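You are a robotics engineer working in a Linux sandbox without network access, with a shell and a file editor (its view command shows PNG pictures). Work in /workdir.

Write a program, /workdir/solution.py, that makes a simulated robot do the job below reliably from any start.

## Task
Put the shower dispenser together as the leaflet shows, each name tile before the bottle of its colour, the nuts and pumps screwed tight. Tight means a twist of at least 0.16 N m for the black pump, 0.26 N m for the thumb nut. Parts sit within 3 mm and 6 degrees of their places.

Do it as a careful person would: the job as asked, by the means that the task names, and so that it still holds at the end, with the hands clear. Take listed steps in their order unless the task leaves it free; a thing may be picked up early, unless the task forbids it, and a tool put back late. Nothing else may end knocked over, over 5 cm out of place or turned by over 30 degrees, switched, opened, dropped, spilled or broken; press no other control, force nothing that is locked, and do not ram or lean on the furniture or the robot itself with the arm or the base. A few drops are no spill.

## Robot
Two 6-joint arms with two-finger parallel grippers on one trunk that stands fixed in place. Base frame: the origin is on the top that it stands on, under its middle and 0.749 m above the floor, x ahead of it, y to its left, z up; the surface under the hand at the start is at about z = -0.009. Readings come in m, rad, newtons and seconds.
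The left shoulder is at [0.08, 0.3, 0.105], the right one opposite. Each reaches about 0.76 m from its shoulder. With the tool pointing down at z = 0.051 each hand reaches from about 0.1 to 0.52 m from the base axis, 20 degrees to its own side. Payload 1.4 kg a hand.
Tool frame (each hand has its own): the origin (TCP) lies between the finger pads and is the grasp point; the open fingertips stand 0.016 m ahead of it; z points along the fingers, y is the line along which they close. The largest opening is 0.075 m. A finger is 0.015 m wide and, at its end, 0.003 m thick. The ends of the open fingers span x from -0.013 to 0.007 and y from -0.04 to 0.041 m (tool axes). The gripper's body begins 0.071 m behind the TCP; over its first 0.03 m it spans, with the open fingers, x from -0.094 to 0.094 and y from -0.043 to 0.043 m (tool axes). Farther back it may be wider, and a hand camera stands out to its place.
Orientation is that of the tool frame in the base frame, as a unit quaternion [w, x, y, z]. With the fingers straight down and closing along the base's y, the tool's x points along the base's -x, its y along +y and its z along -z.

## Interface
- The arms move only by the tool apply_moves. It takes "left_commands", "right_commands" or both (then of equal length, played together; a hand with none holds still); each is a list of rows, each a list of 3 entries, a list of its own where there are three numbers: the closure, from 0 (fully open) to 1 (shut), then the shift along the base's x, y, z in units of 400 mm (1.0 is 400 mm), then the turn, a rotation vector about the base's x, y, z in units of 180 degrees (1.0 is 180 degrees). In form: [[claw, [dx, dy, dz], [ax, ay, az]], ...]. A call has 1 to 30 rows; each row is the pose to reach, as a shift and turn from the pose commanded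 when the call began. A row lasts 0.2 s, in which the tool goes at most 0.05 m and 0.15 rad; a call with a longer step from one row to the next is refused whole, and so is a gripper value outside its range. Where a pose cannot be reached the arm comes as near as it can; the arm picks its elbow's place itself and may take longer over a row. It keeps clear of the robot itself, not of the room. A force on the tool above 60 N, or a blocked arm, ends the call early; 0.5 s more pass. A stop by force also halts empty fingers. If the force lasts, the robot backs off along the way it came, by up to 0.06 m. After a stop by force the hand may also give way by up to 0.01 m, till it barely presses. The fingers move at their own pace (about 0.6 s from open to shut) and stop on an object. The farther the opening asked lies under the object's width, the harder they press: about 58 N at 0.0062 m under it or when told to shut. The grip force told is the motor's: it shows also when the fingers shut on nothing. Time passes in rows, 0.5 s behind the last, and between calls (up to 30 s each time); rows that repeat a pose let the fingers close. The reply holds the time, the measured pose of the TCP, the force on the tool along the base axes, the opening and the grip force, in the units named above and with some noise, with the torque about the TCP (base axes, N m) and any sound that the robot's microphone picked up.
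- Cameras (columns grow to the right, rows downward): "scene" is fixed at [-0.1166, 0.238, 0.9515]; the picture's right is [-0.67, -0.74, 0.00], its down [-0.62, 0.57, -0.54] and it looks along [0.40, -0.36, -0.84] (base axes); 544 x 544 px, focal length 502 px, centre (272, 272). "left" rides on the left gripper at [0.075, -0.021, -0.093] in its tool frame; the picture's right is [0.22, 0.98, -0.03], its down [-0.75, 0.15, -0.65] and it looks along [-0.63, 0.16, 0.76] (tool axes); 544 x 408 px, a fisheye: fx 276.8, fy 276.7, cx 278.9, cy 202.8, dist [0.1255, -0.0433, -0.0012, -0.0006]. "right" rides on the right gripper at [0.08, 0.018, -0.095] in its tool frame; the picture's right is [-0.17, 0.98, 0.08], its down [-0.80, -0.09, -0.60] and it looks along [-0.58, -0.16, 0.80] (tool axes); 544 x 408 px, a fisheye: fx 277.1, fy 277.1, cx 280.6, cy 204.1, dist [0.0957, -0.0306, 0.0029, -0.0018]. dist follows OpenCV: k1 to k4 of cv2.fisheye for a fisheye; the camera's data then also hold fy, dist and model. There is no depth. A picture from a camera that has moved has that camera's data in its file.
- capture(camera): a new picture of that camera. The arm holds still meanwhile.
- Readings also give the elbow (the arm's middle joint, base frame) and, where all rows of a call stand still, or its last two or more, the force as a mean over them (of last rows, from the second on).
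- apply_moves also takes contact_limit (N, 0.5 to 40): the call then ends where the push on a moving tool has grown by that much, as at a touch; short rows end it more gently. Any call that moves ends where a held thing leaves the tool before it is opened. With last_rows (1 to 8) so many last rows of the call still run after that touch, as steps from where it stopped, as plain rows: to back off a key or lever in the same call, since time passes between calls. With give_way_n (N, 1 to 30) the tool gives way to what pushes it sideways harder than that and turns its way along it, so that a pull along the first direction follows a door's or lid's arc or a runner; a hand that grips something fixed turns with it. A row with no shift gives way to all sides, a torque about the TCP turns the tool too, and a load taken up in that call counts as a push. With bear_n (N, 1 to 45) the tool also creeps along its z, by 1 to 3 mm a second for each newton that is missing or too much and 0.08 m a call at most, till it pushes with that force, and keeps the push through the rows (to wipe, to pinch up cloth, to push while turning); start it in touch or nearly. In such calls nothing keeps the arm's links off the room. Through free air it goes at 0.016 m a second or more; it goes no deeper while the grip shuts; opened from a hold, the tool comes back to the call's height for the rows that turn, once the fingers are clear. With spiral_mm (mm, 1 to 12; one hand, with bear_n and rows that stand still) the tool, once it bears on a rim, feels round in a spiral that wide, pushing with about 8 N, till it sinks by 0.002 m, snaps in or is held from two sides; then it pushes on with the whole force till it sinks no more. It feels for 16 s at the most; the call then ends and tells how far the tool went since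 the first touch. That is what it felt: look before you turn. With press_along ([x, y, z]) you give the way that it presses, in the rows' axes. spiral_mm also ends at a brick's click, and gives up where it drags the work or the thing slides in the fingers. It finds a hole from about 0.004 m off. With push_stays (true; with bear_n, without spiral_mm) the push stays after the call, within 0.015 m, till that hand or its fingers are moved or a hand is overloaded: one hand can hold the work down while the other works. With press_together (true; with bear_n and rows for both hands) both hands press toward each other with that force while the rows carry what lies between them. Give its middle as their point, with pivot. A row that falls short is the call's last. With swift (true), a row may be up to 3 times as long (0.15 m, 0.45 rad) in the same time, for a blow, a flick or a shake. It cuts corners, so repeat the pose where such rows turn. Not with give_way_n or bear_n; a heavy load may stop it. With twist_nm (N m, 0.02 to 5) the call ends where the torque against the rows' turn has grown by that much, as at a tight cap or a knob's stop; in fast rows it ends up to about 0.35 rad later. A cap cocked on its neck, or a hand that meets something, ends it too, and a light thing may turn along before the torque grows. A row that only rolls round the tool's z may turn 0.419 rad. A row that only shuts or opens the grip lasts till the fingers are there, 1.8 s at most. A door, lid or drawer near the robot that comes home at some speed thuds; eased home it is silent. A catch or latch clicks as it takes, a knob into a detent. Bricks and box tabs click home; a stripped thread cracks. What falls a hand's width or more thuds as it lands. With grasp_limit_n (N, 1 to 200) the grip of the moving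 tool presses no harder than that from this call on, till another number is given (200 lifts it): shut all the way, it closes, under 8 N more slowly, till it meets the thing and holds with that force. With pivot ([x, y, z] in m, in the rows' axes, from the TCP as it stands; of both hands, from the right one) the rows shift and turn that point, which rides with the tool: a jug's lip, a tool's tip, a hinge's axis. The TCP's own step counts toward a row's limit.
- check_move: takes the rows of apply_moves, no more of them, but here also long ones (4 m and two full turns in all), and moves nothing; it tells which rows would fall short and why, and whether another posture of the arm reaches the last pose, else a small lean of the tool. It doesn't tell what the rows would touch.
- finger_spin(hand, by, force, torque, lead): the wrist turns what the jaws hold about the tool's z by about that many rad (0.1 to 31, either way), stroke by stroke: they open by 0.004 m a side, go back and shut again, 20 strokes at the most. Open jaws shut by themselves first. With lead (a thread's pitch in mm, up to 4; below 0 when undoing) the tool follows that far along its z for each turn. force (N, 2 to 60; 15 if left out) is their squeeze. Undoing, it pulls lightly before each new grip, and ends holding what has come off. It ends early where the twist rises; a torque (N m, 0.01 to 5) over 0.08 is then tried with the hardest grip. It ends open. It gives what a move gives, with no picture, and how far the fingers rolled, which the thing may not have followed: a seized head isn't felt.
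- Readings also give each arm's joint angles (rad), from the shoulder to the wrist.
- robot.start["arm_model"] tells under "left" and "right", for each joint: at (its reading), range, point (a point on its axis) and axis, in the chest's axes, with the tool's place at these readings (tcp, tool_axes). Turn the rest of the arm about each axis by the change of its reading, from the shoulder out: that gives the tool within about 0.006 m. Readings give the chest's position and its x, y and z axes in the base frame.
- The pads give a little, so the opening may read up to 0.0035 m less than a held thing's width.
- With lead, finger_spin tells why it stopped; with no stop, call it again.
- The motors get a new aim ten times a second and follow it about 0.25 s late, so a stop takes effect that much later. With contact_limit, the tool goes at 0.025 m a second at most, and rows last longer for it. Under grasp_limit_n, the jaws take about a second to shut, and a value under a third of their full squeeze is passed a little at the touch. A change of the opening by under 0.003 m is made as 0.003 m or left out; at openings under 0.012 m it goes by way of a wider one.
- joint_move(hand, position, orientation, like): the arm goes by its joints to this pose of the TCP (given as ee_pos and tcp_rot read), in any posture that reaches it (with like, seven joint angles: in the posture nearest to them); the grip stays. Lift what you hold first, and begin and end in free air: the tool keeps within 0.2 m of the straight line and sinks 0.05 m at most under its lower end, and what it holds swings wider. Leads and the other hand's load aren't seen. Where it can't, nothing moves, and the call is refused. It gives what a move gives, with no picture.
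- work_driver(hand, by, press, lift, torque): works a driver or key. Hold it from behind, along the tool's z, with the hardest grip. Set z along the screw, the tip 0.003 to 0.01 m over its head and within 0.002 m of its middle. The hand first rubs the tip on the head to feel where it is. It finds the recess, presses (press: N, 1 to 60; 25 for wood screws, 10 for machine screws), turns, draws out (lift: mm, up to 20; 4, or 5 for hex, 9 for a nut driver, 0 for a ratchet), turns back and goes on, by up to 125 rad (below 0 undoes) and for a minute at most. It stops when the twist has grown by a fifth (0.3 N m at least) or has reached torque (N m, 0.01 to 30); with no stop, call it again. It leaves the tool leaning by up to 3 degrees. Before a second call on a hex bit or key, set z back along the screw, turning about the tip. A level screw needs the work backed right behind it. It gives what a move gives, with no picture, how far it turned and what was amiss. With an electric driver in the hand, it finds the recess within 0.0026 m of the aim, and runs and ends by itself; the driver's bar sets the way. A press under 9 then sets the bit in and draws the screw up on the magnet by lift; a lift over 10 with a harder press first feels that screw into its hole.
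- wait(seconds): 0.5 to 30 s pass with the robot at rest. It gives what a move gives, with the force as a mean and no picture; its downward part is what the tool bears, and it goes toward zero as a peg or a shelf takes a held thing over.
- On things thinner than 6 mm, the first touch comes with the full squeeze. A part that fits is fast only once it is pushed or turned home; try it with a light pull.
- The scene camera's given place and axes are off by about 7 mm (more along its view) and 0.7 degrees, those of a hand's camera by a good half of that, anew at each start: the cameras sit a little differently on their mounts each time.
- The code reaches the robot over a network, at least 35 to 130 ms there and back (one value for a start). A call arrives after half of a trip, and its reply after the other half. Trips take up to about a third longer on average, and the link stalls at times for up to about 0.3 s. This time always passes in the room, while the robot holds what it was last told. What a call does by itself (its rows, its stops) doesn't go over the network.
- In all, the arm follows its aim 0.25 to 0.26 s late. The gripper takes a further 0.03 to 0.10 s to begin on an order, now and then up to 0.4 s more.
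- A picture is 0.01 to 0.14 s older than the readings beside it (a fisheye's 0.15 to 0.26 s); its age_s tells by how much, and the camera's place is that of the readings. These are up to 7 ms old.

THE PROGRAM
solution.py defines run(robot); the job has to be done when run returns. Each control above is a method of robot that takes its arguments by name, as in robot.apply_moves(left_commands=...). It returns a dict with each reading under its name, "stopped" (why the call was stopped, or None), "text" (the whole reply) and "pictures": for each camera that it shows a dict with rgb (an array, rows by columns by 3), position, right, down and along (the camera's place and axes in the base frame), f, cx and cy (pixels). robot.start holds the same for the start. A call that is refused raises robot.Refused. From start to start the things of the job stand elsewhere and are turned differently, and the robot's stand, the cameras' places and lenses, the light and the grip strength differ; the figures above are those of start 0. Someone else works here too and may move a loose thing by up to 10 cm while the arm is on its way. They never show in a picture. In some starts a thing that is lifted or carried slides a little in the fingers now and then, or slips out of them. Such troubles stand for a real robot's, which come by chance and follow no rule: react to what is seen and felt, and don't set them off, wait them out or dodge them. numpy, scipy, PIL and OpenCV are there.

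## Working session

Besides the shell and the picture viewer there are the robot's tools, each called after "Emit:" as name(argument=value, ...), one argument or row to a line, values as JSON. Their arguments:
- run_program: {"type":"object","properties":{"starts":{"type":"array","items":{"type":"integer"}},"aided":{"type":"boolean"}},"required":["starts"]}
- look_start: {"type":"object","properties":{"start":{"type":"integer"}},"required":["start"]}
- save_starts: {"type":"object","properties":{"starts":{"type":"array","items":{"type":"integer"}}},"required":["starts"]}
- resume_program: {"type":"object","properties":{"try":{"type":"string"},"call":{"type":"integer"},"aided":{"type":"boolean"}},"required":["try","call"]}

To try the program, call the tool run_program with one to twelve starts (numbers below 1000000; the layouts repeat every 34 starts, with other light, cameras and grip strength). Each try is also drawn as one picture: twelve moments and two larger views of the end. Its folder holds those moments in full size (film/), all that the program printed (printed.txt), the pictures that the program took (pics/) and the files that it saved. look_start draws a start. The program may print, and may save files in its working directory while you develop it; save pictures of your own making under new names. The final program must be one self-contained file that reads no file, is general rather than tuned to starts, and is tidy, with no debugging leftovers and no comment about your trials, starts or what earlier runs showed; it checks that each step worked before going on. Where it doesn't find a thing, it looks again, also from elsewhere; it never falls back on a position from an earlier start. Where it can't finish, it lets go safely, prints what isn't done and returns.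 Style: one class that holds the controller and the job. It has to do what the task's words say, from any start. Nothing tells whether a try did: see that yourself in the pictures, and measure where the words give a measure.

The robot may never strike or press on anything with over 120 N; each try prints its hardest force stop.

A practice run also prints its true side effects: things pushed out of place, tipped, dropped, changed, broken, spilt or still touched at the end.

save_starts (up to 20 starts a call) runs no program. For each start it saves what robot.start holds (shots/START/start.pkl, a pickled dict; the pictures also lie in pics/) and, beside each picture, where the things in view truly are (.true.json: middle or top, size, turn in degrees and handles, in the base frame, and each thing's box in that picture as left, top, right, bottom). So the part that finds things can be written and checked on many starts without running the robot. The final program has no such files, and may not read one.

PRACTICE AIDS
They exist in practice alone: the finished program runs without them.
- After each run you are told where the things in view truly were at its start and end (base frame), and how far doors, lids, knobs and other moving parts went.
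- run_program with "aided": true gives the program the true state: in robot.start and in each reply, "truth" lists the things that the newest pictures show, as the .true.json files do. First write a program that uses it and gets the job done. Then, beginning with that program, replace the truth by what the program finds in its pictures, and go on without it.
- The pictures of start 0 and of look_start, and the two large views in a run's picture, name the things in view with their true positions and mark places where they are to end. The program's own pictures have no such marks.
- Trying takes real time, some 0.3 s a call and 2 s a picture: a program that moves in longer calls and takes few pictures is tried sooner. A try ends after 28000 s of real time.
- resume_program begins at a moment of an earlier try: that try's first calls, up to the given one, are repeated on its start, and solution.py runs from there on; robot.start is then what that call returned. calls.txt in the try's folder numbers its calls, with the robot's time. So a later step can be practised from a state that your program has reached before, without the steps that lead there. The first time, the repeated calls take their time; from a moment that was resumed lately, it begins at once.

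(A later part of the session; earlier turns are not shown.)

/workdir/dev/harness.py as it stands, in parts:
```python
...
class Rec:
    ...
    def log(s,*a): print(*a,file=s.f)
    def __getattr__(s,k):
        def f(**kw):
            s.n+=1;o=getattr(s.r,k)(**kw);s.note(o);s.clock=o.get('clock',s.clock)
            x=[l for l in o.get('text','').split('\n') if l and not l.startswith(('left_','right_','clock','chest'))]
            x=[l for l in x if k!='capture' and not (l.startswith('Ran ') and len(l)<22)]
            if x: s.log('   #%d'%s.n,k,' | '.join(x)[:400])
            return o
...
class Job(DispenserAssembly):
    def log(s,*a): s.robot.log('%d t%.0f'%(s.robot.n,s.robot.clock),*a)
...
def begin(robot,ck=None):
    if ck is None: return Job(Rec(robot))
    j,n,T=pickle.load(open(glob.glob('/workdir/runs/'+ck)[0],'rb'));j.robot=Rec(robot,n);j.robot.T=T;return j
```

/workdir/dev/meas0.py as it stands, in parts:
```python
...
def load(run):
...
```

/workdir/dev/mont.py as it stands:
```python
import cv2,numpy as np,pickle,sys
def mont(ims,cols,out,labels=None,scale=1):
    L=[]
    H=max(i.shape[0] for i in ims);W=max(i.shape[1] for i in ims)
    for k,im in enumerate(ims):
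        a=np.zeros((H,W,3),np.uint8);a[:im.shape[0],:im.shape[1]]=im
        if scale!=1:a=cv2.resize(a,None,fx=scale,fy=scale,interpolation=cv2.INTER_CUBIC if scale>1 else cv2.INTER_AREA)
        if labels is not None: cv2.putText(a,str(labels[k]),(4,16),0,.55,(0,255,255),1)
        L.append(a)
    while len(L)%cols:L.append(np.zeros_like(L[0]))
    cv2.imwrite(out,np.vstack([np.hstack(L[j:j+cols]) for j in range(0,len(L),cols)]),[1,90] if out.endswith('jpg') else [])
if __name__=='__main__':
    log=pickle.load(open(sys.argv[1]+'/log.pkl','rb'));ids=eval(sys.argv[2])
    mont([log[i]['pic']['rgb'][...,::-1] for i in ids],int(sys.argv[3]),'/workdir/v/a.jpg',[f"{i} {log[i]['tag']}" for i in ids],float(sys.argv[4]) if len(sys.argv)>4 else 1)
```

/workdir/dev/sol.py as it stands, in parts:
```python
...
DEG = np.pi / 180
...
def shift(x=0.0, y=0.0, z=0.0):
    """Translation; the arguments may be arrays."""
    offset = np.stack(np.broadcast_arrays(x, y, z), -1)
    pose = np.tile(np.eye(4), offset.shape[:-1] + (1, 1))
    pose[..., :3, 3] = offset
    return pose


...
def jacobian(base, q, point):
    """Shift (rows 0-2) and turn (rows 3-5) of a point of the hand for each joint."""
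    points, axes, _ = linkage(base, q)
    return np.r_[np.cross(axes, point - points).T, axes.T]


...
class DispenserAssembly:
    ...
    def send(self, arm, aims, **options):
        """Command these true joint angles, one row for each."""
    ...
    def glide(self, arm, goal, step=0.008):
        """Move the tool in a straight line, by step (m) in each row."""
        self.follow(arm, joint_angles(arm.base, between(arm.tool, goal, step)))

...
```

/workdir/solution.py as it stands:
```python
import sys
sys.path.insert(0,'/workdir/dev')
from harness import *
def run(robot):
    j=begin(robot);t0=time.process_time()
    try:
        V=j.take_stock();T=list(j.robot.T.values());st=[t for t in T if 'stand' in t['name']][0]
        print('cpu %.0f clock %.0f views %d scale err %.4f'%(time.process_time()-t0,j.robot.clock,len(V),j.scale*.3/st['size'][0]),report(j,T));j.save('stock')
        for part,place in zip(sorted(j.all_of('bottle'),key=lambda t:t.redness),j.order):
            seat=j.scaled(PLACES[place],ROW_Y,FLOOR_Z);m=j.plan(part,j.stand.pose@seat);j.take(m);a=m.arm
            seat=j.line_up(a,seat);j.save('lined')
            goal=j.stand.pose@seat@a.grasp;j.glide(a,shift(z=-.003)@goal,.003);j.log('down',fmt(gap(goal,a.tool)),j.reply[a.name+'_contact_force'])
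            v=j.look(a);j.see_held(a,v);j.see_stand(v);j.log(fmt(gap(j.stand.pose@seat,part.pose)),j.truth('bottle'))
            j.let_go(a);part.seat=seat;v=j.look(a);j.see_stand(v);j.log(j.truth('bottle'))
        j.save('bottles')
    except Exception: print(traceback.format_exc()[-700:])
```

```bash
cd /workdir && for r in 007 008 009; do echo "== $r"; tail -n 32 runs/${r}_start3/solution.py | cut -c1-220; tail -n 12 runs/${r}_start3/printed.txt | cut -c1-200; done
```

```text
== 007
import sys;sys.path.insert(0,'/workdir/dev')
from ex import *
def run(robot):
    e=Ex(robot);D=[];rng=np.random.default_rng(0)
    q0=np.array([0,0.1,1.3,1.35,0,0]);band=np.radians([.55,1.2,1.25,1.4,1.,.95])
    e.jm(left=q0,right=q0)
    Q=lambda h:q_from(h,e.r[h+'_joint angles'])
    def go(f,tag,t):
        b={h:Q(h) for h in SIDE};rows={h:f(h) for h in SIDE}
        e.send({h:[fk(h,q) for q in rows[h]] for h in SIDE})
        for h in SIDE: D.append((tag,h,np.degrees(Q(h)-t),1000*(e.pose(h)[0]-fk(h,t)[0]),np.degrees(b[h]-t),np.degrees(rows[h][0]-t)))
    sg=np.array([1,1,-1,1,1,1])
    for k in range(10):
        for tag,amps,rep in(('A',np.linspace(2.2,.8,10),1),('A2',np.linspace(3,1,10),1),('B',np.linspace(1.6,.7,8),2)):
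            t=q0+np.radians(rng.uniform(-1,1,6))
            go(lambda h:[t+sg*band*a*(-1)**i for i,a in enumerate(amps) for _ in range(rep)]+[t],tag,t)
        for tag,rep,g0,kp in(('C',3,.85,0),('D',1,1.2,1)):
            t=q0+np.radians(rng.uniform(-1,1,6));G={h:np.full(6,g0) for h in SIDE}
            for it in range(4):
                b={h:t-Q(h) for h in SIDE}
                go(lambda h:[t+(kp*b[h]+np.sign(b[h])*band*G[h])*(np.abs(b[h])>.0018)]*rep+[t],tag+str(it),t)
                for h in SIDE:
                    a=t-Q(h);G[h]+=np.where(np.abs(b[h])>.0018,np.where(a*b[h]>.6*b[h]**2,.15,0)+np.where(a*np.sign(b[h])<-.0018,-.12,0),0)
    pickle.dump(D,open('d.pkl','wb'))
    np.set_printoptions(precision=2,suppress=True,linewidth=150)
    for tag in sorted({d[0] for d in D}):
        a=np.array([d[2] for d in D if d[0]==tag]);p=np.array([d[3] for d in D if d[0]==tag])
        print(tag,a.mean(0),a.std(0),np.sqrt((p**2).mean(0)))
  File "solution.py", line 10, in go
    e.send({h:[fk(h,q) for q in rows[h]] for h in SIDE})
    ~~~~~~^^^^^^^^^^^^^^^^^^^^^^^^^^^^^^^^^^^^^^^^^^^^^^
  File "/workdir/dev/ex.py", line 18, in send
    s.r=s.robot.apply_moves(**a,**kw)
        ~~~~~~~~~~~~~~~~~~~^^^^^^^^^^
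           ~~~~~~~~~~~~^^
Refused: row 2 steps farther than a row can; nothing moved
== 008
import sys;sys.path.insert(0,'/workdir/dev')
from ex import *
def run(robot):
    e=Ex(robot);D=[];rng=np.random.default_rng(0)
    q0=np.array([0,0.1,1.3,1.35,0,0]);band=np.radians([.55,1.2,1.25,1.4,1.,.95])
    e.jm(left=q0,right=q0)
    Q=lambda h:q_from(h,e.r[h+'_joint angles'])
    def go(f,tag,t):
        b={h:Q(h) for h in SIDE};rows={h:f(h) for h in SIDE}
        e.send({h:[fk(h,q) for q in rows[h]] for h in SIDE})
        for h in SIDE: D.append((tag,h,np.degrees(Q(h)-t),1000*(e.pose(h)[0]-fk(h,t)[0]),np.degrees(b[h]-t),np.degrees(rows[h][0]-t)))
    sg=np.array([1,1,-1,1,1,1])
    for k in range(8):
        for tag,amps,rep in(('A',np.linspace(2.2,.8,10),1),('A2',np.linspace(1.7,1,14),1),('B',np.linspace(1.6,.7,8),2)):
            t=q0+np.radians(rng.uniform(-1,1,6))
            go(lambda h:[t+sg*band*a*(-1)**i for i,a in enumerate(amps) for _ in range(rep)]+[t],tag,t)
        for tag,rep,g0,kp in(('C',3,.85,0),('D',1,1.2,1)):
            t=q0+np.radians(rng.uniform(-1,1,6));G={h:np.full(6,g0) for h in SIDE}
            for it in range(4):
                b={h:t-Q(h) for h in SIDE}
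                go(lambda h:[t+(kp*b[h]+np.sign(b[h])*band*G[h])*(np.abs(b[h])>.0018)]*rep+[t],tag+str(it),t)
                for h in SIDE:
                    a=t-Q(h);G[h]+=np.where(np.abs(b[h])>.0018,np.where(a*b[h]>.6*b[h]**2,.15,0)+np.where(a*np.sign(b[h])<-.0018,-.12,0),0)
    pickle.dump(D,open('d.pkl','wb'))
    np.set_printoptions(precision=2,suppress=True,linewidth=150)
    for tag in sorted({d[0] for d in D}):
        a=np.array([d[2] for d in D if d[0]==tag]);p=np.array([d[3] for d in D if d[0]==tag])
        print(tag,a.mean(0),a.std(0),np.sqrt((p**2).mean(0)))
  File "solution.py", line 10, in go
    e.send({h:[fk(h,q) for q in rows[h]] for h in SIDE})
    ~~~~~~^^^^^^^^^^^^^^^^^^^^^^^^^^^^^^^^^^^^^^^^^^^^^^
  File "/workdir/dev/ex.py", line 18, in send
    s.r=s.robot.apply_moves(**a,**kw)
        ~~~~~~~~~~~~~~~~~~~^^^^^^^^^^
           ~~~~~~~~~~~~^^
Refused: row 1 steps farther than a row can; nothing moved
== 009
import sys;sys.path.insert(0,'/workdir/dev')
from ex import *
def run(robot):
    e=Ex(robot);D=[];rng=np.random.default_rng(0)
    q0=np.array([0,0.1,1.3,1.35,0,0]);band=np.radians([.55,1.2,1.25,1.4,1.,.95])
    e.jm(left=q0,right=q0)
    Q=lambda h:q_from(h,e.r[h+'_joint angles'])
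    def go(f,tag,t):
        b={h:Q(h) for h in SIDE};rows={h:f(h) for h in SIDE}
        e.send({h:[fk(h,q) for q in rows[h]] for h in SIDE})
        for h in SIDE: D.append((tag,h,np.degrees(Q(h)-t),1000*(e.pose(h)[0]-fk(h,t)[0]),np.degrees(b[h]-t),np.degrees(rows[h][0]-t)))
    sg=np.array([1,1,-1,1,1,1])
    for k in range(8):
        for tag,amps,rep in(('A',np.linspace(2.2,.8,10),1),('A2',np.linspace(1.7,1,14),1),('B',np.linspace(1.6,.7,8),2)):
            t=q0+np.radians(rng.uniform(-1,1,6))
            go(lambda h:[t+sg*band*a*(-1)**i for i,a in enumerate(amps) for _ in range(rep)]+[t],tag,t)
        for tag,rep,g0,kp in(('C',3,.85,0),('D',1,1.2,1)):
            t=q0+np.radians(rng.uniform(-1,1,6));G={h:np.full(6,g0) for h in SIDE}
            for it in range(4):
                b={h:t-Q(h) for h in SIDE}
                go(lambda h:[t+(kp*b[h]+np.sign(b[h])*band*G[h])*(np.abs(b[h])>.0018)]*rep+[t],tag+str(it),t)
                for h in SIDE:
                    a=t-Q(h);G[h]+=np.where(np.abs(b[h])>.0018,np.where(a*b[h]>.6*b[h]**2,.15,0)+np.where(a*np.sign(b[h])<-.0018,-.12,0),0)
    pickle.dump(D,open('d.pkl','wb'))
    np.set_printoptions(precision=2,suppress=True,linewidth=150)
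    for tag in sorted({d[0] for d in D}):
        a=np.array([d[2] for d in D if d[0]==tag]);p=np.array([d[3] for d in D if d[0]==tag])
        print(tag,a.mean(0),a.std(0),np.sqrt((p**2).mean(0)))
A [0.07 0.34 0.43 0.06 0.2  0.05] [0.16 0.2  0.31 0.22 0.25 0.23] [1.37 0.84 4.15]
A2 [0.01 0.04 0.15 0.11 0.09 0.03] [0.22 0.37 0.26 0.32 0.3  0.25] [1.57 1.07 2.86]
B [-0.05  0.09  0.34 -0.12  0.05 -0.1 ] [0.07 0.13 0.21 0.18 0.07 0.08] [0.52 0.59 2.11]
C0 [-0.07  0.16  0.23 -0.02 -0.03  0.03] [0.17 0.18 0.26 0.26 0.2  0.24] [1.01 1.02 2.38]
C1 [-0.04  0.15  0.18 -0.03 -0.05  0.04] [0.16 0.19 0.26 0.21 0.13 0.13] [0.83 0.91 2.05]
C2 [-0.03  0.07  0.11 -0.04 -0.04  0.02] [0.08 0.18 0.34 0.14 0.07 0.12] [0.91 0.59 1.61]
C3 [-0.03  0.02  0.1   0.05 -0.03  0.  ] [0.07 0.16 0.18 0.1  0.05 0.06] [0.69 0.5  1.3 ]
D0 [-0.02  0.11  0.49 -0.02  0.06  0.02] [0.28 0.22 0.55 0.33 0.1  0.14] [2.64 1.61 4.33]
D1 [ 0.02  0.07  0.04 -0.08  0.04  0.03] [0.09 0.13 0.35 0.09 0.08 0.07] [0.82 0.75 1.79]
D2 [-0.02  0.06  0.09 -0.02  0.02  0.02] [0.11 0.12 0.14 0.12 0.12 0.09] [0.53 0.75 1.18]
D3 [0.   0.04 0.07 0.   0.02 0.01] [0.1  0.11 0.16 0.13 0.07 0.06] [0.38 0.65 0.97]
```

```bash
cd /workdir && cat > m.py <<'E'
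import sys,glob,cv2
sys.path.insert(0,'/workdir/dev');from mont import mont
F=[f for a in sys.argv[3:] for f in sorted(glob.glob('/workdir/runs/'+a))]
mont([cv2.imread(f) for f in F],int(sys.argv[1]),'/workdir/v/a.jpg',[f.split('start')[1][:-4] for f in F],float(sys.argv[2]))
E
python m.py 2 1 '011_start0/o_0160*' '011_start0/o_0185*'
```

```text
(no output)
```

View /workdir/v/a.jpg

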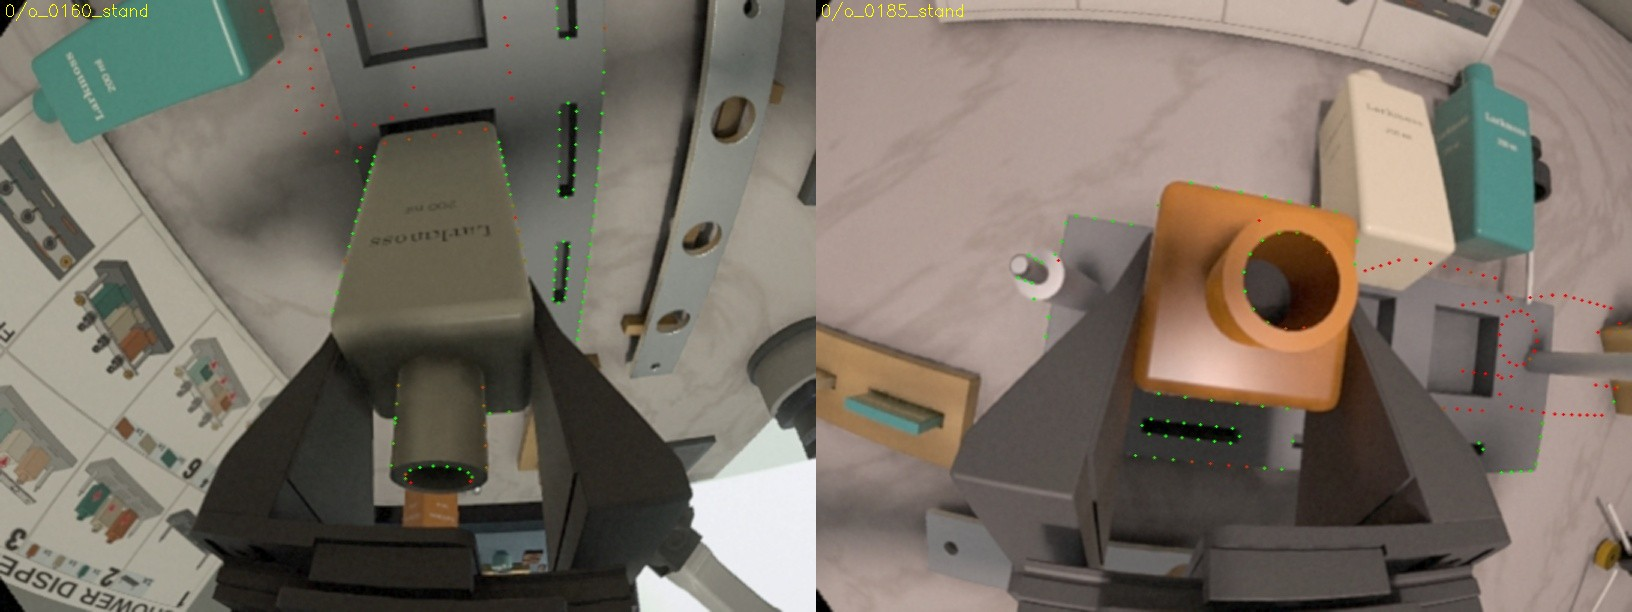

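```bash
cd /workdir && sed -i "s/'clock','chest'))/'clock','chest','left joints','right joints'))/" dev/harness.py && cat > solution.py <<'E'
import sys
sys.path.insert(0,'/workdir/dev')
from harness import *
def run(robot):
    j=begin(robot,'011_start0/ck_139*');a=j.arms[1];np.set_printoptions(precision=2)
    j.glide(a,shift(z=.02)@a.tool);q0=a.q.copy();sg=np.array([1,1,-1,1,1,1])
    def show(tag):
        w=np.r_[j.reply['right_contact_force'],j.reply['right_ft_torque']]
        j.log(tag,sg*(a.q-q0)/DEG,'u',sg*(a.command-a.reading)/DEG,'tau',sg*(jacobian(a.base,a.q,a.tool[:3,3]).T@w))
    for k in list(np.arange(.6,1.9,.1))+list(np.arange(.2,-1.1,-.1)):
        j.send(a,[q0+sg*k*DEAD_BAND]);show('%.1f'%k)
    for n in (2,6,20):
        for s in(1,-1):
            j.send(a,np.linspace(a.q,q0+s*sg*2.5*DEAD_BAND,n+1)[1:]);show('n%d'%n)
E
cat > /dev/null
```

```text
(no output)
```

Emit:
resume_program(
  try="011_start0",
  call=139,
  aided=true,
)

```text
start 0: the program ran to its end; ended at 314 s after 33 calls; force stops 0; side effects: dsp bottle is still touched; picture: runs/012_start0/film.png
truly, at the start (base frame, m): orange bottle middle [0.406, 0.202, 0.062], turned 49.0 degrees; orange name tile middle [0.264, 0.168, 0.015], turned -93.0 degrees; cream bottle middle [0.109, -0.017, 0.062], turned -9.0 degrees; cream name tile middle [0.26, 0.088, 0.015], turned -93.0 degrees; teal bottle middle [0.442, -0.17, 0.062], turned -24.0 degrees; teal name tile middle [0.257, 0.007, 0.015], turned 87.0 degrees; locking bar middle [0.185, -0.17, 0.007], turned 92.0 degrees; black pump middle [0.107, -0.559, 0.012], turned -120.0 degrees; black pump middle [0.198, -0.595, 0.004], turned -37.0 degrees; black pump middle [0.455, -0.367, 0.01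], turned 59.0 degrees; thumb nut middle [0.085, -0.492, -0.001], turned 129.0 degrees; thumb nut middle [0.176, -0.577, -0.001], turned -165.0 degrees; dispenser stand middle [0.326, -0.236, 0.061], turned -88.0 degrees; tile holder middle [0.26, 0.088, -0.001], turned -93.0 degrees; pump holder middle [0.382, -0.567, 0.104], turned -57.0 degrees; bar rest middle [0.185, -0.17, -0.003], turned -95.0 degrees
truly, at the end (base frame, m): orange bottle middle [0.406, 0.202, 0.062], turned 49.0 degrees; orange name tile middle [0.264, 0.168, 0.015], turned -93.0 degrees; cream bottle middle [0.109, -0.017, 0.062], turned -9.0 degrees; cream name tile middle [0.26, 0.088, 0.015], turned -93.0 degrees; teal bottle middle [0.343, -0.313, 0.108], turned -178.0 degrees; teal name tile middle [0.257, 0.007, 0.015], turned 87.0 degrees; locking bar middle [0.185, -0.17, 0.007], turned 92.0 degrees; black pump middle [0.107, -0.559, 0.012], turned -120.0 degrees; black pump middle [0.455, -0.367, 0.01], turned 59.0 degrees; thumb nut middle [0.085, -0.492, -0.001], turned 129.0 degrees; thumb nut middle [0.176, -0.577, -0.001], turned -165.0 degrees; dispenser stand middle [0.326, -0.236, 0.061], turned -88.0 degrees; bar rest middle [0.185, -0.17, -0.003], turned -95.0 degrees; pump holder middle [0.382, -0.567, 0.104], turned -57.0 degrees; leaflet middle [0.626, -0.12, 0.119], turned -84.0 degrees; tile holder middle [0.26, 0.088, -0.001], turned -93.0 degrees
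```

```bash
cd /workdir && cut -d' ' -f3- runs/012_start0/log.txt | tr -s ' '; head -3 runs/012_start0/calls.txt; tail -1 runs/012_start0/calls.txt
```

```text
0.6 [-0.01 0.05 0.01 0.06 -0.08 -0.03] u [0.22 0.67 0.73 0.93 0.68 0.6 ] tau [-0.47 0.38 -1.34 0.83 0.21 -0.18]
0.7 [ 0.06 -0.02 -0.06 0.01 -0.01 0.1 ] u [0.33 0.85 0.93 1.13 0.71 0.56] tau [-0.46 0.61 -1.7 0.93 0.13 -0.22]
0.8 [ 0.06 -0.02 -0.06 0.01 -0.01 0.1 ] u [0.38 0.97 1.06 1.27 0.81 0.66] tau [-0.42 0.59 -1.52 0.79 0.15 -0.19]
0.9 [ 0.25 0.32 -0.06 0.2 0.01 0.15] u [0.25 0.76 1.18 1.21 0.9 0.71] tau [-0.59 0.62 -1.81 1.07 0.23 -0.23]
1.0 [ 0.3 0.22 -0.17 0.13 0.09 0.18] u [0.25 0.97 1.41 1.43 0.92 0.77] tau [-0.37 0.8 -1.83 0.89 0.08 -0.18]
1.1 [0.34 0.85 0.34 0.72 0.08 0.52] u [0.27 0.47 1.03 0.96 1.02 0.52] tau [-0.64 0.79 -2. 1.05 0.22 -0.23]
1.2 [0.34 0.91 0.49 0.8 0.08 0.5 ] u [0.35 0.53 1.01 1.02 1.12 0.64] tau [-0.46 0.55 -1.74 1.04 0.13 -0.21]
1.3 [0.34 0.91 0.49 0.8 0.08 0.5 ] u [0.38 0.65 1.13 1.17 1.22 0.73] tau [-0.45 0.88 -2.06 1.01 0.07 -0.22]
1.4 [0.34 0.99 0.63 1.03 0.24 0.61] u [0.52 0.69 1.12 1.07 1.17 0.72] tau [-0.28 0.8 -1.95 1. -0. -0.22]
1.5 [0.34 0.87 0.5 0.97 0.34 0.72] u [0.44 0.92 1.37 1.28 1.17 0.7 ] tau [-0.63 0.69 -1.83 0.98 0.24 -0.25]
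1.6 [0.34 0.87 0.5 0.97 0.34 0.72] u [0.54 1.04 1.49 1.42 1.27 0.8 ] tau [-0.38 0.67 -1.96 1.14 0.06 -0.24]
1.7 [0.59 1.48 0.96 1.19 0.58 1.11] u [0.28 0.56 1.16 1.33 1.13 0.5 ] tau [-0.49 0.62 -1.72 0.95 0.12 -0.19]
1.8 [0.59 1.5 0.97 1.31 0.66 1.31] u [0.4 0.66 1.28 1.35 1.15 0.4 ] tau [-0.73 0.88 -1.87 0.87 0.26 -0.24]
0.2 [0.5 1.4 1.05 1.15 0.58 1.12] u [-0.19 -1.15 -0.8 -0.78 -0.38 -0.93] tau [ 0.21 0.01 0.76 -0.7 -0.12 0.18]
0.1 [0.45 1.31 0.96 1.05 0.5 1.05] u [-0.39 -1.19 -0.84 -0.81 -0.4 -0.96] tau [ 0.4 0.05 0.73 -0.67 -0.22 0.17]
0.0 [0.4 1.35 0.77 1.06 0.57 1.05] u [-0.4 -1.34 -0.77 -0.97 -0.57 -1.05] tau [ 0.42 -0.07 1.29 -1.07 -0.18 0.24]
-0.1 [0.38 1.34 0.77 1.05 0.57 1.02] u [-0.43 -1.46 -0.89 -1.11 -0.67 -1.12] tau [ 0.26 -0.16 1.17 -0.9 -0.08 0.23]
-0.2 [0.32 1.31 0.62 0.99 0.47 0.89] u [-0.43 -1.54 -0.88 -1.19 -0.67 -1.08] tau [ 0.36 -0.22 1.33 -0.96 -0.14 0.24]
-0.3 [0.32 1.29 0.61 1. 0.47 0.92] u [-0.51 -1.64 -0.98 -1.35 -0.78 -1.2 ] tau [ 0.38 -0.15 1.31 -1.02 -0.13 0.25]
-0.4 [0.32 1.29 0.61 1. 0.47 0.92] u [-0.54 -1.76 -1.11 -1.49 -0.88 -1.3 ] tau [ 0.37 0.16 0.82 -0.83 -0.15 0.21]
-0.5 [0.32 1.29 0.61 1. 0.47 0.92] u [-0.59 -1.88 -1.23 -1.64 -0.98 -1.39] tau [ 0.28 -0.17 1.36 -1.04 -0.03 0.24]
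-0.6 [0.3 1.18 0.47 1. 0.23 0.72] u [-0.61 -1.89 -1.22 -1.78 -0.83 -1.29] tau [ 0.58 -0.32 1.4 -0.9 -0.27 0.2 ]
-0.7 [ 0.3 0.57 -0.21 0.4 0.24 0.45] u [-0.69 -1.4 -0.66 -1.31 -0.94 -1.12] tau [ 0.62 -0.17 1.34 -1.01 -0.27 0.22]
-0.8 [ 0.28 0.69 -0.04 0.44 0.24 0.43] u [-0.72 -1.65 -0.96 -1.49 -1.04 -1.19] tau [ 0.62 -0.14 1.31 -0.98 -0.26 0.2 ]
-0.9 [ 0.12 0.65 -0.14 0.28 0.07 0.09] u [-0.62 -1.72 -0.99 -1.48 -0.97 -0.94] tau [ 0.56 -0.38 1.6 -1.05 -0.21 0.23]
-1.0 [ 0.03 0.51 -0.28 0.07 -0.11 -0.12] u [-0.58 -1.7 -0.97 -1.41 -0.89 -0.83] tau [ 0.57 -0.01 1.05 -0.85 -0.22 0.17]
n2 [0.85 2.53 2.12 2.08 1.21 1.45] u [0.33 0.46 1. 1.55 1.29 0.93] tau [-0.45 0.68 -1.97 1.12 0.05 -0.22]
n2 [-0.47 -1.61 -2.21 -1.5 -1.13 -1.25] u [-0.71 -1.38 -0.91 -1.97 -1.38 -1.12] tau [ 0.83 -0.33 1.46 -0.96 -0.44 0.23]
n6 [0.73 2.33 2.03 2.26 1.13 1.51] u [0.45 0.67 1.09 1.37 1.37 0.87] tau [-0.55 0.85 -1.88 0.91 0.2 -0.24]
n6 [-0.54 -1.05 -1.92 -1.66 -1.36 -1.13] u [-0.65 -1.94 -1.21 -1.8 -1.14 -1.25] tau [ 0.34 -0.11 1.22 -0.98 -0.15 0.24]
n20 [0.71 2.39 2.08 2.37 1.13 1.35] u [0.47 0.61 1.04 1.26 1.38 1.03] tau [-0.5 0.75 -1.86 0.99 0.07 -0.21]
n20 [-0.43 -1.07 -1.99 -1.82 -1.29 -1.37] u [-0.75 -1.92 -1.13 -1.64 -1.21 -1. ] tau [ 0.61 -0.15 1.48 -1.17 -0.24 0.26]
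1 3.0 s apply_moves
2 4.2 s apply_moves
3 7.0 s apply_moves
172 314.1 s apply_moves
```

```bash
cd /workdir && cat > solution.py <<'E'
import sys
sys.path.insert(0,'/workdir/dev')
from harness import *
def run(robot):
    j=begin(robot,'011_start0/ck_139*');a=j.arms[1];np.set_printoptions(precision=2)
    j.glide(a,shift(z=.03)@a.tool);D=[]
    for i in range(6):
        q0=a.q.copy();e=np.eye(6)[i];R=[];W=[];O=[]
        for k in list(np.arange(.4,2.3,.1))+list(np.arange(1,-1.3,-.1)):
            j.send(a,[q0+e*k*DEAD_BAND]);w=np.r_[j.reply['right_contact_force'],j.reply['right_ft_torque']]
            R.append((a.q-q0)[i]/DEG*100);W.append(100*(jacobian(a.base,a.q,a.tool[:3,3]).T@w)[i]);D.append((i,a.command,a.reading,j.reply['right_joint angles'],w,j.reply['right_ee_pos'],j.reply['right_tcp_rot']))
        j.log(i,'q  ',' '.join('%4.0f'%x for x in R));j.log(i,'tau',' '.join('%4.0f'%x for x in W))
    pickle.dump(D,open('d.pkl','wb'))
E
```

```text
(no output)
```

Emit:
resume_program(
  try="011_start0",
  call=139,
)

```text
start 0: the program ran to its end; ended at 472 s after 253 calls; force stops 0; side effects: dsp bottle is still touched; picture: runs/013_start0/film.png
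truly, at the start (base frame, m): orange bottle middle [0.406, 0.202, 0.062], turned 49.0 degrees; orange name tile middle [0.264, 0.168, 0.015], turned -93.0 degrees; cream bottle middle [0.109, -0.017, 0.062], turned -9.0 degrees; cream name tile middle [0.26, 0.088, 0.015], turned -93.0 degrees; teal bottle middle [0.442, -0.17, 0.062], turned -24.0 degrees; teal name tile middle [0.257, 0.007, 0.015], turned 87.0 degrees; locking bar middle [0.185, -0.17, 0.007], turned 92.0 degrees; black pump middle [0.107, -0.559, 0.012], turned -120.0 degrees; black pump middle [0.198, -0.595, 0.004], turned -37.0 degrees; black pump middle [0.455, -0.367, 0.01], turned 59.0 degrees; thumb nut middle [0.085, -0.492, -0.001], turned 129.0 degrees; thumb nut middle [0.176, -0.577, -0.001], turned -165.0 degrees; dispenser stand middle [0.326, -0.236, 0.061], turned -88.0 degrees; tile holder middle [0.26, 0.088, -0.001], turned -93.0 degrees; pump holder middle [0.382, -0.567, 0.104], turned -57.0 degrees; bar rest middle [0.185, -0.17, -0.003], turned -95.0 degrees
truly, at the end (base frame, m): orange bottle middle [0.406, 0.202, 0.062], turned 49.0 degrees; orange name tile middle [0.264, 0.168, 0.015], turned -93.0 degrees; cream bottle middle [0.109, -0.017, 0.062], turned -9.0 degrees; cream name tile middle [0.26, 0.088, 0.015], turned -93.0 degrees; teal bottle middle [0.349, -0.314, 0.125], turned -179.0 degrees; teal name tile middle [0.257, 0.007, 0.015], turned 87.0 degrees; locking bar middle [0.185, -0.17, 0.007], turned 92.0 degrees; black pump middle [0.107, -0.559, 0.012], turned -120.0 degrees; black pump middle [0.198, -0.595, 0.004], turned -37.0 degrees; black pump middle [0.455, -0.367, 0.01], turned 59.0 degrees; thumb nut middle [0.085, -0.492, -0.001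], turned 129.0 degrees; thumb nut middle [0.176, -0.577, -0.001], turned -165.0 degrees; dispenser stand middle [0.326, -0.236, 0.061], turned -88.0 degrees; pump holder middle [0.382, -0.567, 0.104], turned -57.0 degrees; bar rest middle [0.185, -0.17, -0.003], turned -95.0 degrees; leaflet middle [0.626, -0.12, 0.119], turned -84.0 degrees
```

```bash
cd /workdir && cut -d' ' -f3- runs/013_start0/log.txt | tr -s ' '
```

```text
0 q -0 4 4 4 4 4 4 21 21 24 53 53 57 57 57 63 63 78 78 79 77 76 74 69 69 68 66 66 60 60 60 60 49 49 49 27 27 8 8 8 3 3
0 tau 2 -54 -31 -8 -30 -13 -28 -24 -23 -62 -15 -39 -36 -35 -38 -19 1 -11 -10 1 7 -35 5 -6 -4 30 13 3 17 22 13 -1 7 24 18 18 48 51 46 8 45 16
1 q 4 7 4 6 22 21 21 76 77 77 80 102 120 120 123 123 161 161 161 167 157 155 154 153 154 150 155 154 157 157 154 115 111 111 110 79 79 76 45 45 26 26
1 tau 27 31 -7 1 -18 11 -21 55 14 2 7 33 27 11 3 -1 18 4 -12 14 -14 -1 17 -11 -22 20 10 27 9 24 48 22 7 18 25 -3 24 33 10 18 -15 25
2 q 10 10 10 38 29 40 83 76 73 92 120 116 122 144 170 164 212 212 220 203 203 216 188 189 175 171 141 141 130 131 122 94 59 53 54 58 58 20 17 -2 -3 -45
2 tau -15 -84 -22 -62 -65 -77 -48 -41 -78 -119 -62 -7 -58 -62 -91 -76 -48 -54 -58 87 114 161 107 61 128 149 158 166 59 157 136 132 149 94 122 107 148 164 134 103 131 125
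3 q 8 8 5 5 28 30 37 51 51 66 87 99 99 130 137 138 158 161 182 166 161 166 158 165 165 162 157 157 151 151 149 134 128 128 91 83 67 36 35 0 -1 -1
3 tau -46 -40 5 10 20 -16 -41 -18 -26 12 -10 -13 -26 -7 3 -12 10 -34 -23 14 54 19 -3 -3 -17 17 29 14 15 8 17 30 19 25 20 46 5 17 24 -4 -18 15
4 q -0 -0 -0 -0 -0 -9 8 8 8 23 23 31 48 48 48 48 81 99 115 99 99 99 105 105 105 98 98 98 98 98 98 82 82 82 39 39 39 39 39 39 -8 -8
4 tau 4 7 -5 22 2 6 -3 16 8 2 -15 -5 -13 -6 8 -1 3 3 24 7 27 12 -4 12 17 15 19 11 34 27 24 42 8 19 15 18 6 12 13 37 23 17
5 q -7 -9 -11 -11 -11 34 47 47 47 47 89 79 89 89 116 116 116 116 116 116 116 116 99 99 99 99 99 99 99 96 81 81 81 71 71 71 71 8 8 8 8 8
5 tau 1 -4 1 -4 -0 -2 1 3 -0 -5 -10 -4 -4 -0 -10 -9 -10 -5 -12 3 5 0 -1 -1 2 4 -10 -1 -1 -2 5 1 2 4 -1 4 1 6 5 5 1 7
```

```bash
cd /workdir && python - <<'E'
import sys;sys.path.insert(0,'dev')
from core import *
D=pickle.load(open('runs/013_start0/d.pkl','rb'))
A=np.array([np.delete(d[3],2) for d in D]);R=np.array([d[2] for d in D]);print(A[0],R[0]);
print('joint readings, still', A[5:40].std(0)/DEG, A[50:80].std(0)/DEG);print('ik', R[5:40].std(0)/DEG,R[50:80].std(0)/DEG);print(np.linalg.lstsq(np.c_[A-A.mean(0)],R-R.mean(0))[0].round(1).diagonal(),(R-A).mean(0),(R+A).mean(0))
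print(np.array([d[5] for d in D[-5:]]).T*1e3, A[-5:].T)
E
grep -n "def q_from" -A6 dev/kin.py dev/ex.py
```

```text
[0.017 0.009 1.766 1.307 1.943 1.574] [0.018 0.009 1.766 1.307 0.374 1.574]
joint readings, still [0.235 0.    0.    0.029 0.    0.023] [0.092 0.354 0.074 0.029 0.029 0.023]
ik [0.247 0.025 0.024 0.039 0.058 0.083] [0.079 0.313 0.082 0.064 0.029 0.044]
[0.9 1.  1.  1.  1.  1. ] [ 0.    -0.     0.    -0.    -1.571  0.   ] [0.043 0.033 3.532 2.621 2.319 3.152]
[[ 350.9  350.9  350.9  350.9  350.9]
 [-313.4 -313.4 -313.4 -313.4 -313.4]
 [ 133.5  133.5  133.5  133.5  133.5]] [[0.021 0.021 0.021 0.021 0.021]
 [0.016 0.016 0.016 0.016 0.016]
 [1.759 1.759 1.759 1.759 1.759]
 [1.309 1.309 1.309 1.309 1.309]
 [1.943 1.943 1.943 1.943 1.943]
 [1.576 1.576 1.576 1.576 1.576]]
dev/kin.py:20:def q_from(h,q7):
dev/kin.py-21-    g=-SIDE[h]; return np.array([g*q7[0],q7[1],q7[3],q7[4],g*(q7[5]-np.pi/2),g*q7[6]])
dev/kin.py-22-def limits(h):
dev/kin.py-23-    lo=np.array([-2.583,-1.536,0.035,-1.536,-1.536,-2.059]);hi=np.array([3.019,2.059,3.054,1.536,1.536,2.059])
dev/kin.py-24-    if h=='left': lo[0],hi[0]=-hi[0],-lo[0]
dev/kin.py-25-    return lo,hi
dev/kin.py-26-def fk(h,q):
```

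```bash
cd /workdir && ls src dev runs && cat build.py && cat solution.py
```

```text
dev:
__pycache__
a.txt
b.txt
ba1.py
ba2.py
ba3.py
ba4.py
cam.py
core.py
ex.py
fing.pkl
g1.py
g2.py
harness.py
kin.py
meas0.py
meas1.py
meas2.py
mont.py
prep.py
sol.py
sol_old.py
t_ba5.py
t_ba6.py
t_cal.py
t_det.py
t_det2.py
t_det3.py
t_det4.py
t_fing.py
t_fing2.py
t_h.py
t_leaf.py
t_o.py
t_plan.py
t_plan2.py
t_surv.py
t_surv2.py

runs:
003_start0
004_start0
005_start16
005_start3
005_start33
006_start3
007_start3
008_start3
009_start3
010_start34
010_start35
010_start36
010_start37
010_start38
010_start39
010_start40
010_start41
010_start42
010_start43
010_start44
010_start45
011_start0
011_start1
011_start3
012_start0
013_start0

src:
00_geometry.py
10_arm.py
20_shapes.py
25_parts.py
30_vision.py
35_calibration.py
40_finding.py
45_grips.py
50_motion.py
55_paths.py
60_seeing.py
65_planning.py
70_handling.py
"""python build.py -> dev/sol.py (the final program); `python build.py final` also copies it to solution.py"""
import glob,sys,re
parts=[open(f).read().strip('\n') for f in sorted(glob.glob('/workdir/src/*.py'))]
s=''
for p in parts: s+=('' if not s else '\n\n' if p.startswith('    ') else '\n\n\n')+p
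s+='\n';compile(s,'sol','exec')
open('/workdir/dev/sol.py','w').write(s)
if 'final' in sys.argv: open('/workdir/solution.py','w').write(s)
print(s.count('\n'),'lines; long:',[i+1 for i,l in enumerate(s.split('\n')) if len(l)>120])
import sys
sys.path.insert(0,'/workdir/dev')
from harness import *
def run(robot):
    j=begin(robot,'011_start0/ck_139*');a=j.arms[1];np.set_printoptions(precision=2)
    j.glide(a,shift(z=.03)@a.tool);D=[]
    for i in range(6):
        q0=a.q.copy();e=np.eye(6)[i];R=[];W=[];O=[]
        for k in list(np.arange(.4,2.3,.1))+list(np.arange(1,-1.3,-.1)):
            j.send(a,[q0+e*k*DEAD_BAND]);w=np.r_[j.reply['right_contact_force'],j.reply['right_ft_torque']]
            R.append((a.q-q0)[i]/DEG*100);W.append(100*(jacobian(a.base,a.q,a.tool[:3,3]).T@w)[i]);D.append((i,a.command,a.reading,j.reply['right_joint angles'],w,j.reply['right_ee_pos'],j.reply['right_tcp_rot']))
        j.log(i,'q  ',' '.join('%4.0f'%x for x in R));j.log(i,'tau',' '.join('%4.0f'%x for x in W))
    pickle.dump(D,open('d.pkl','wb'))
```

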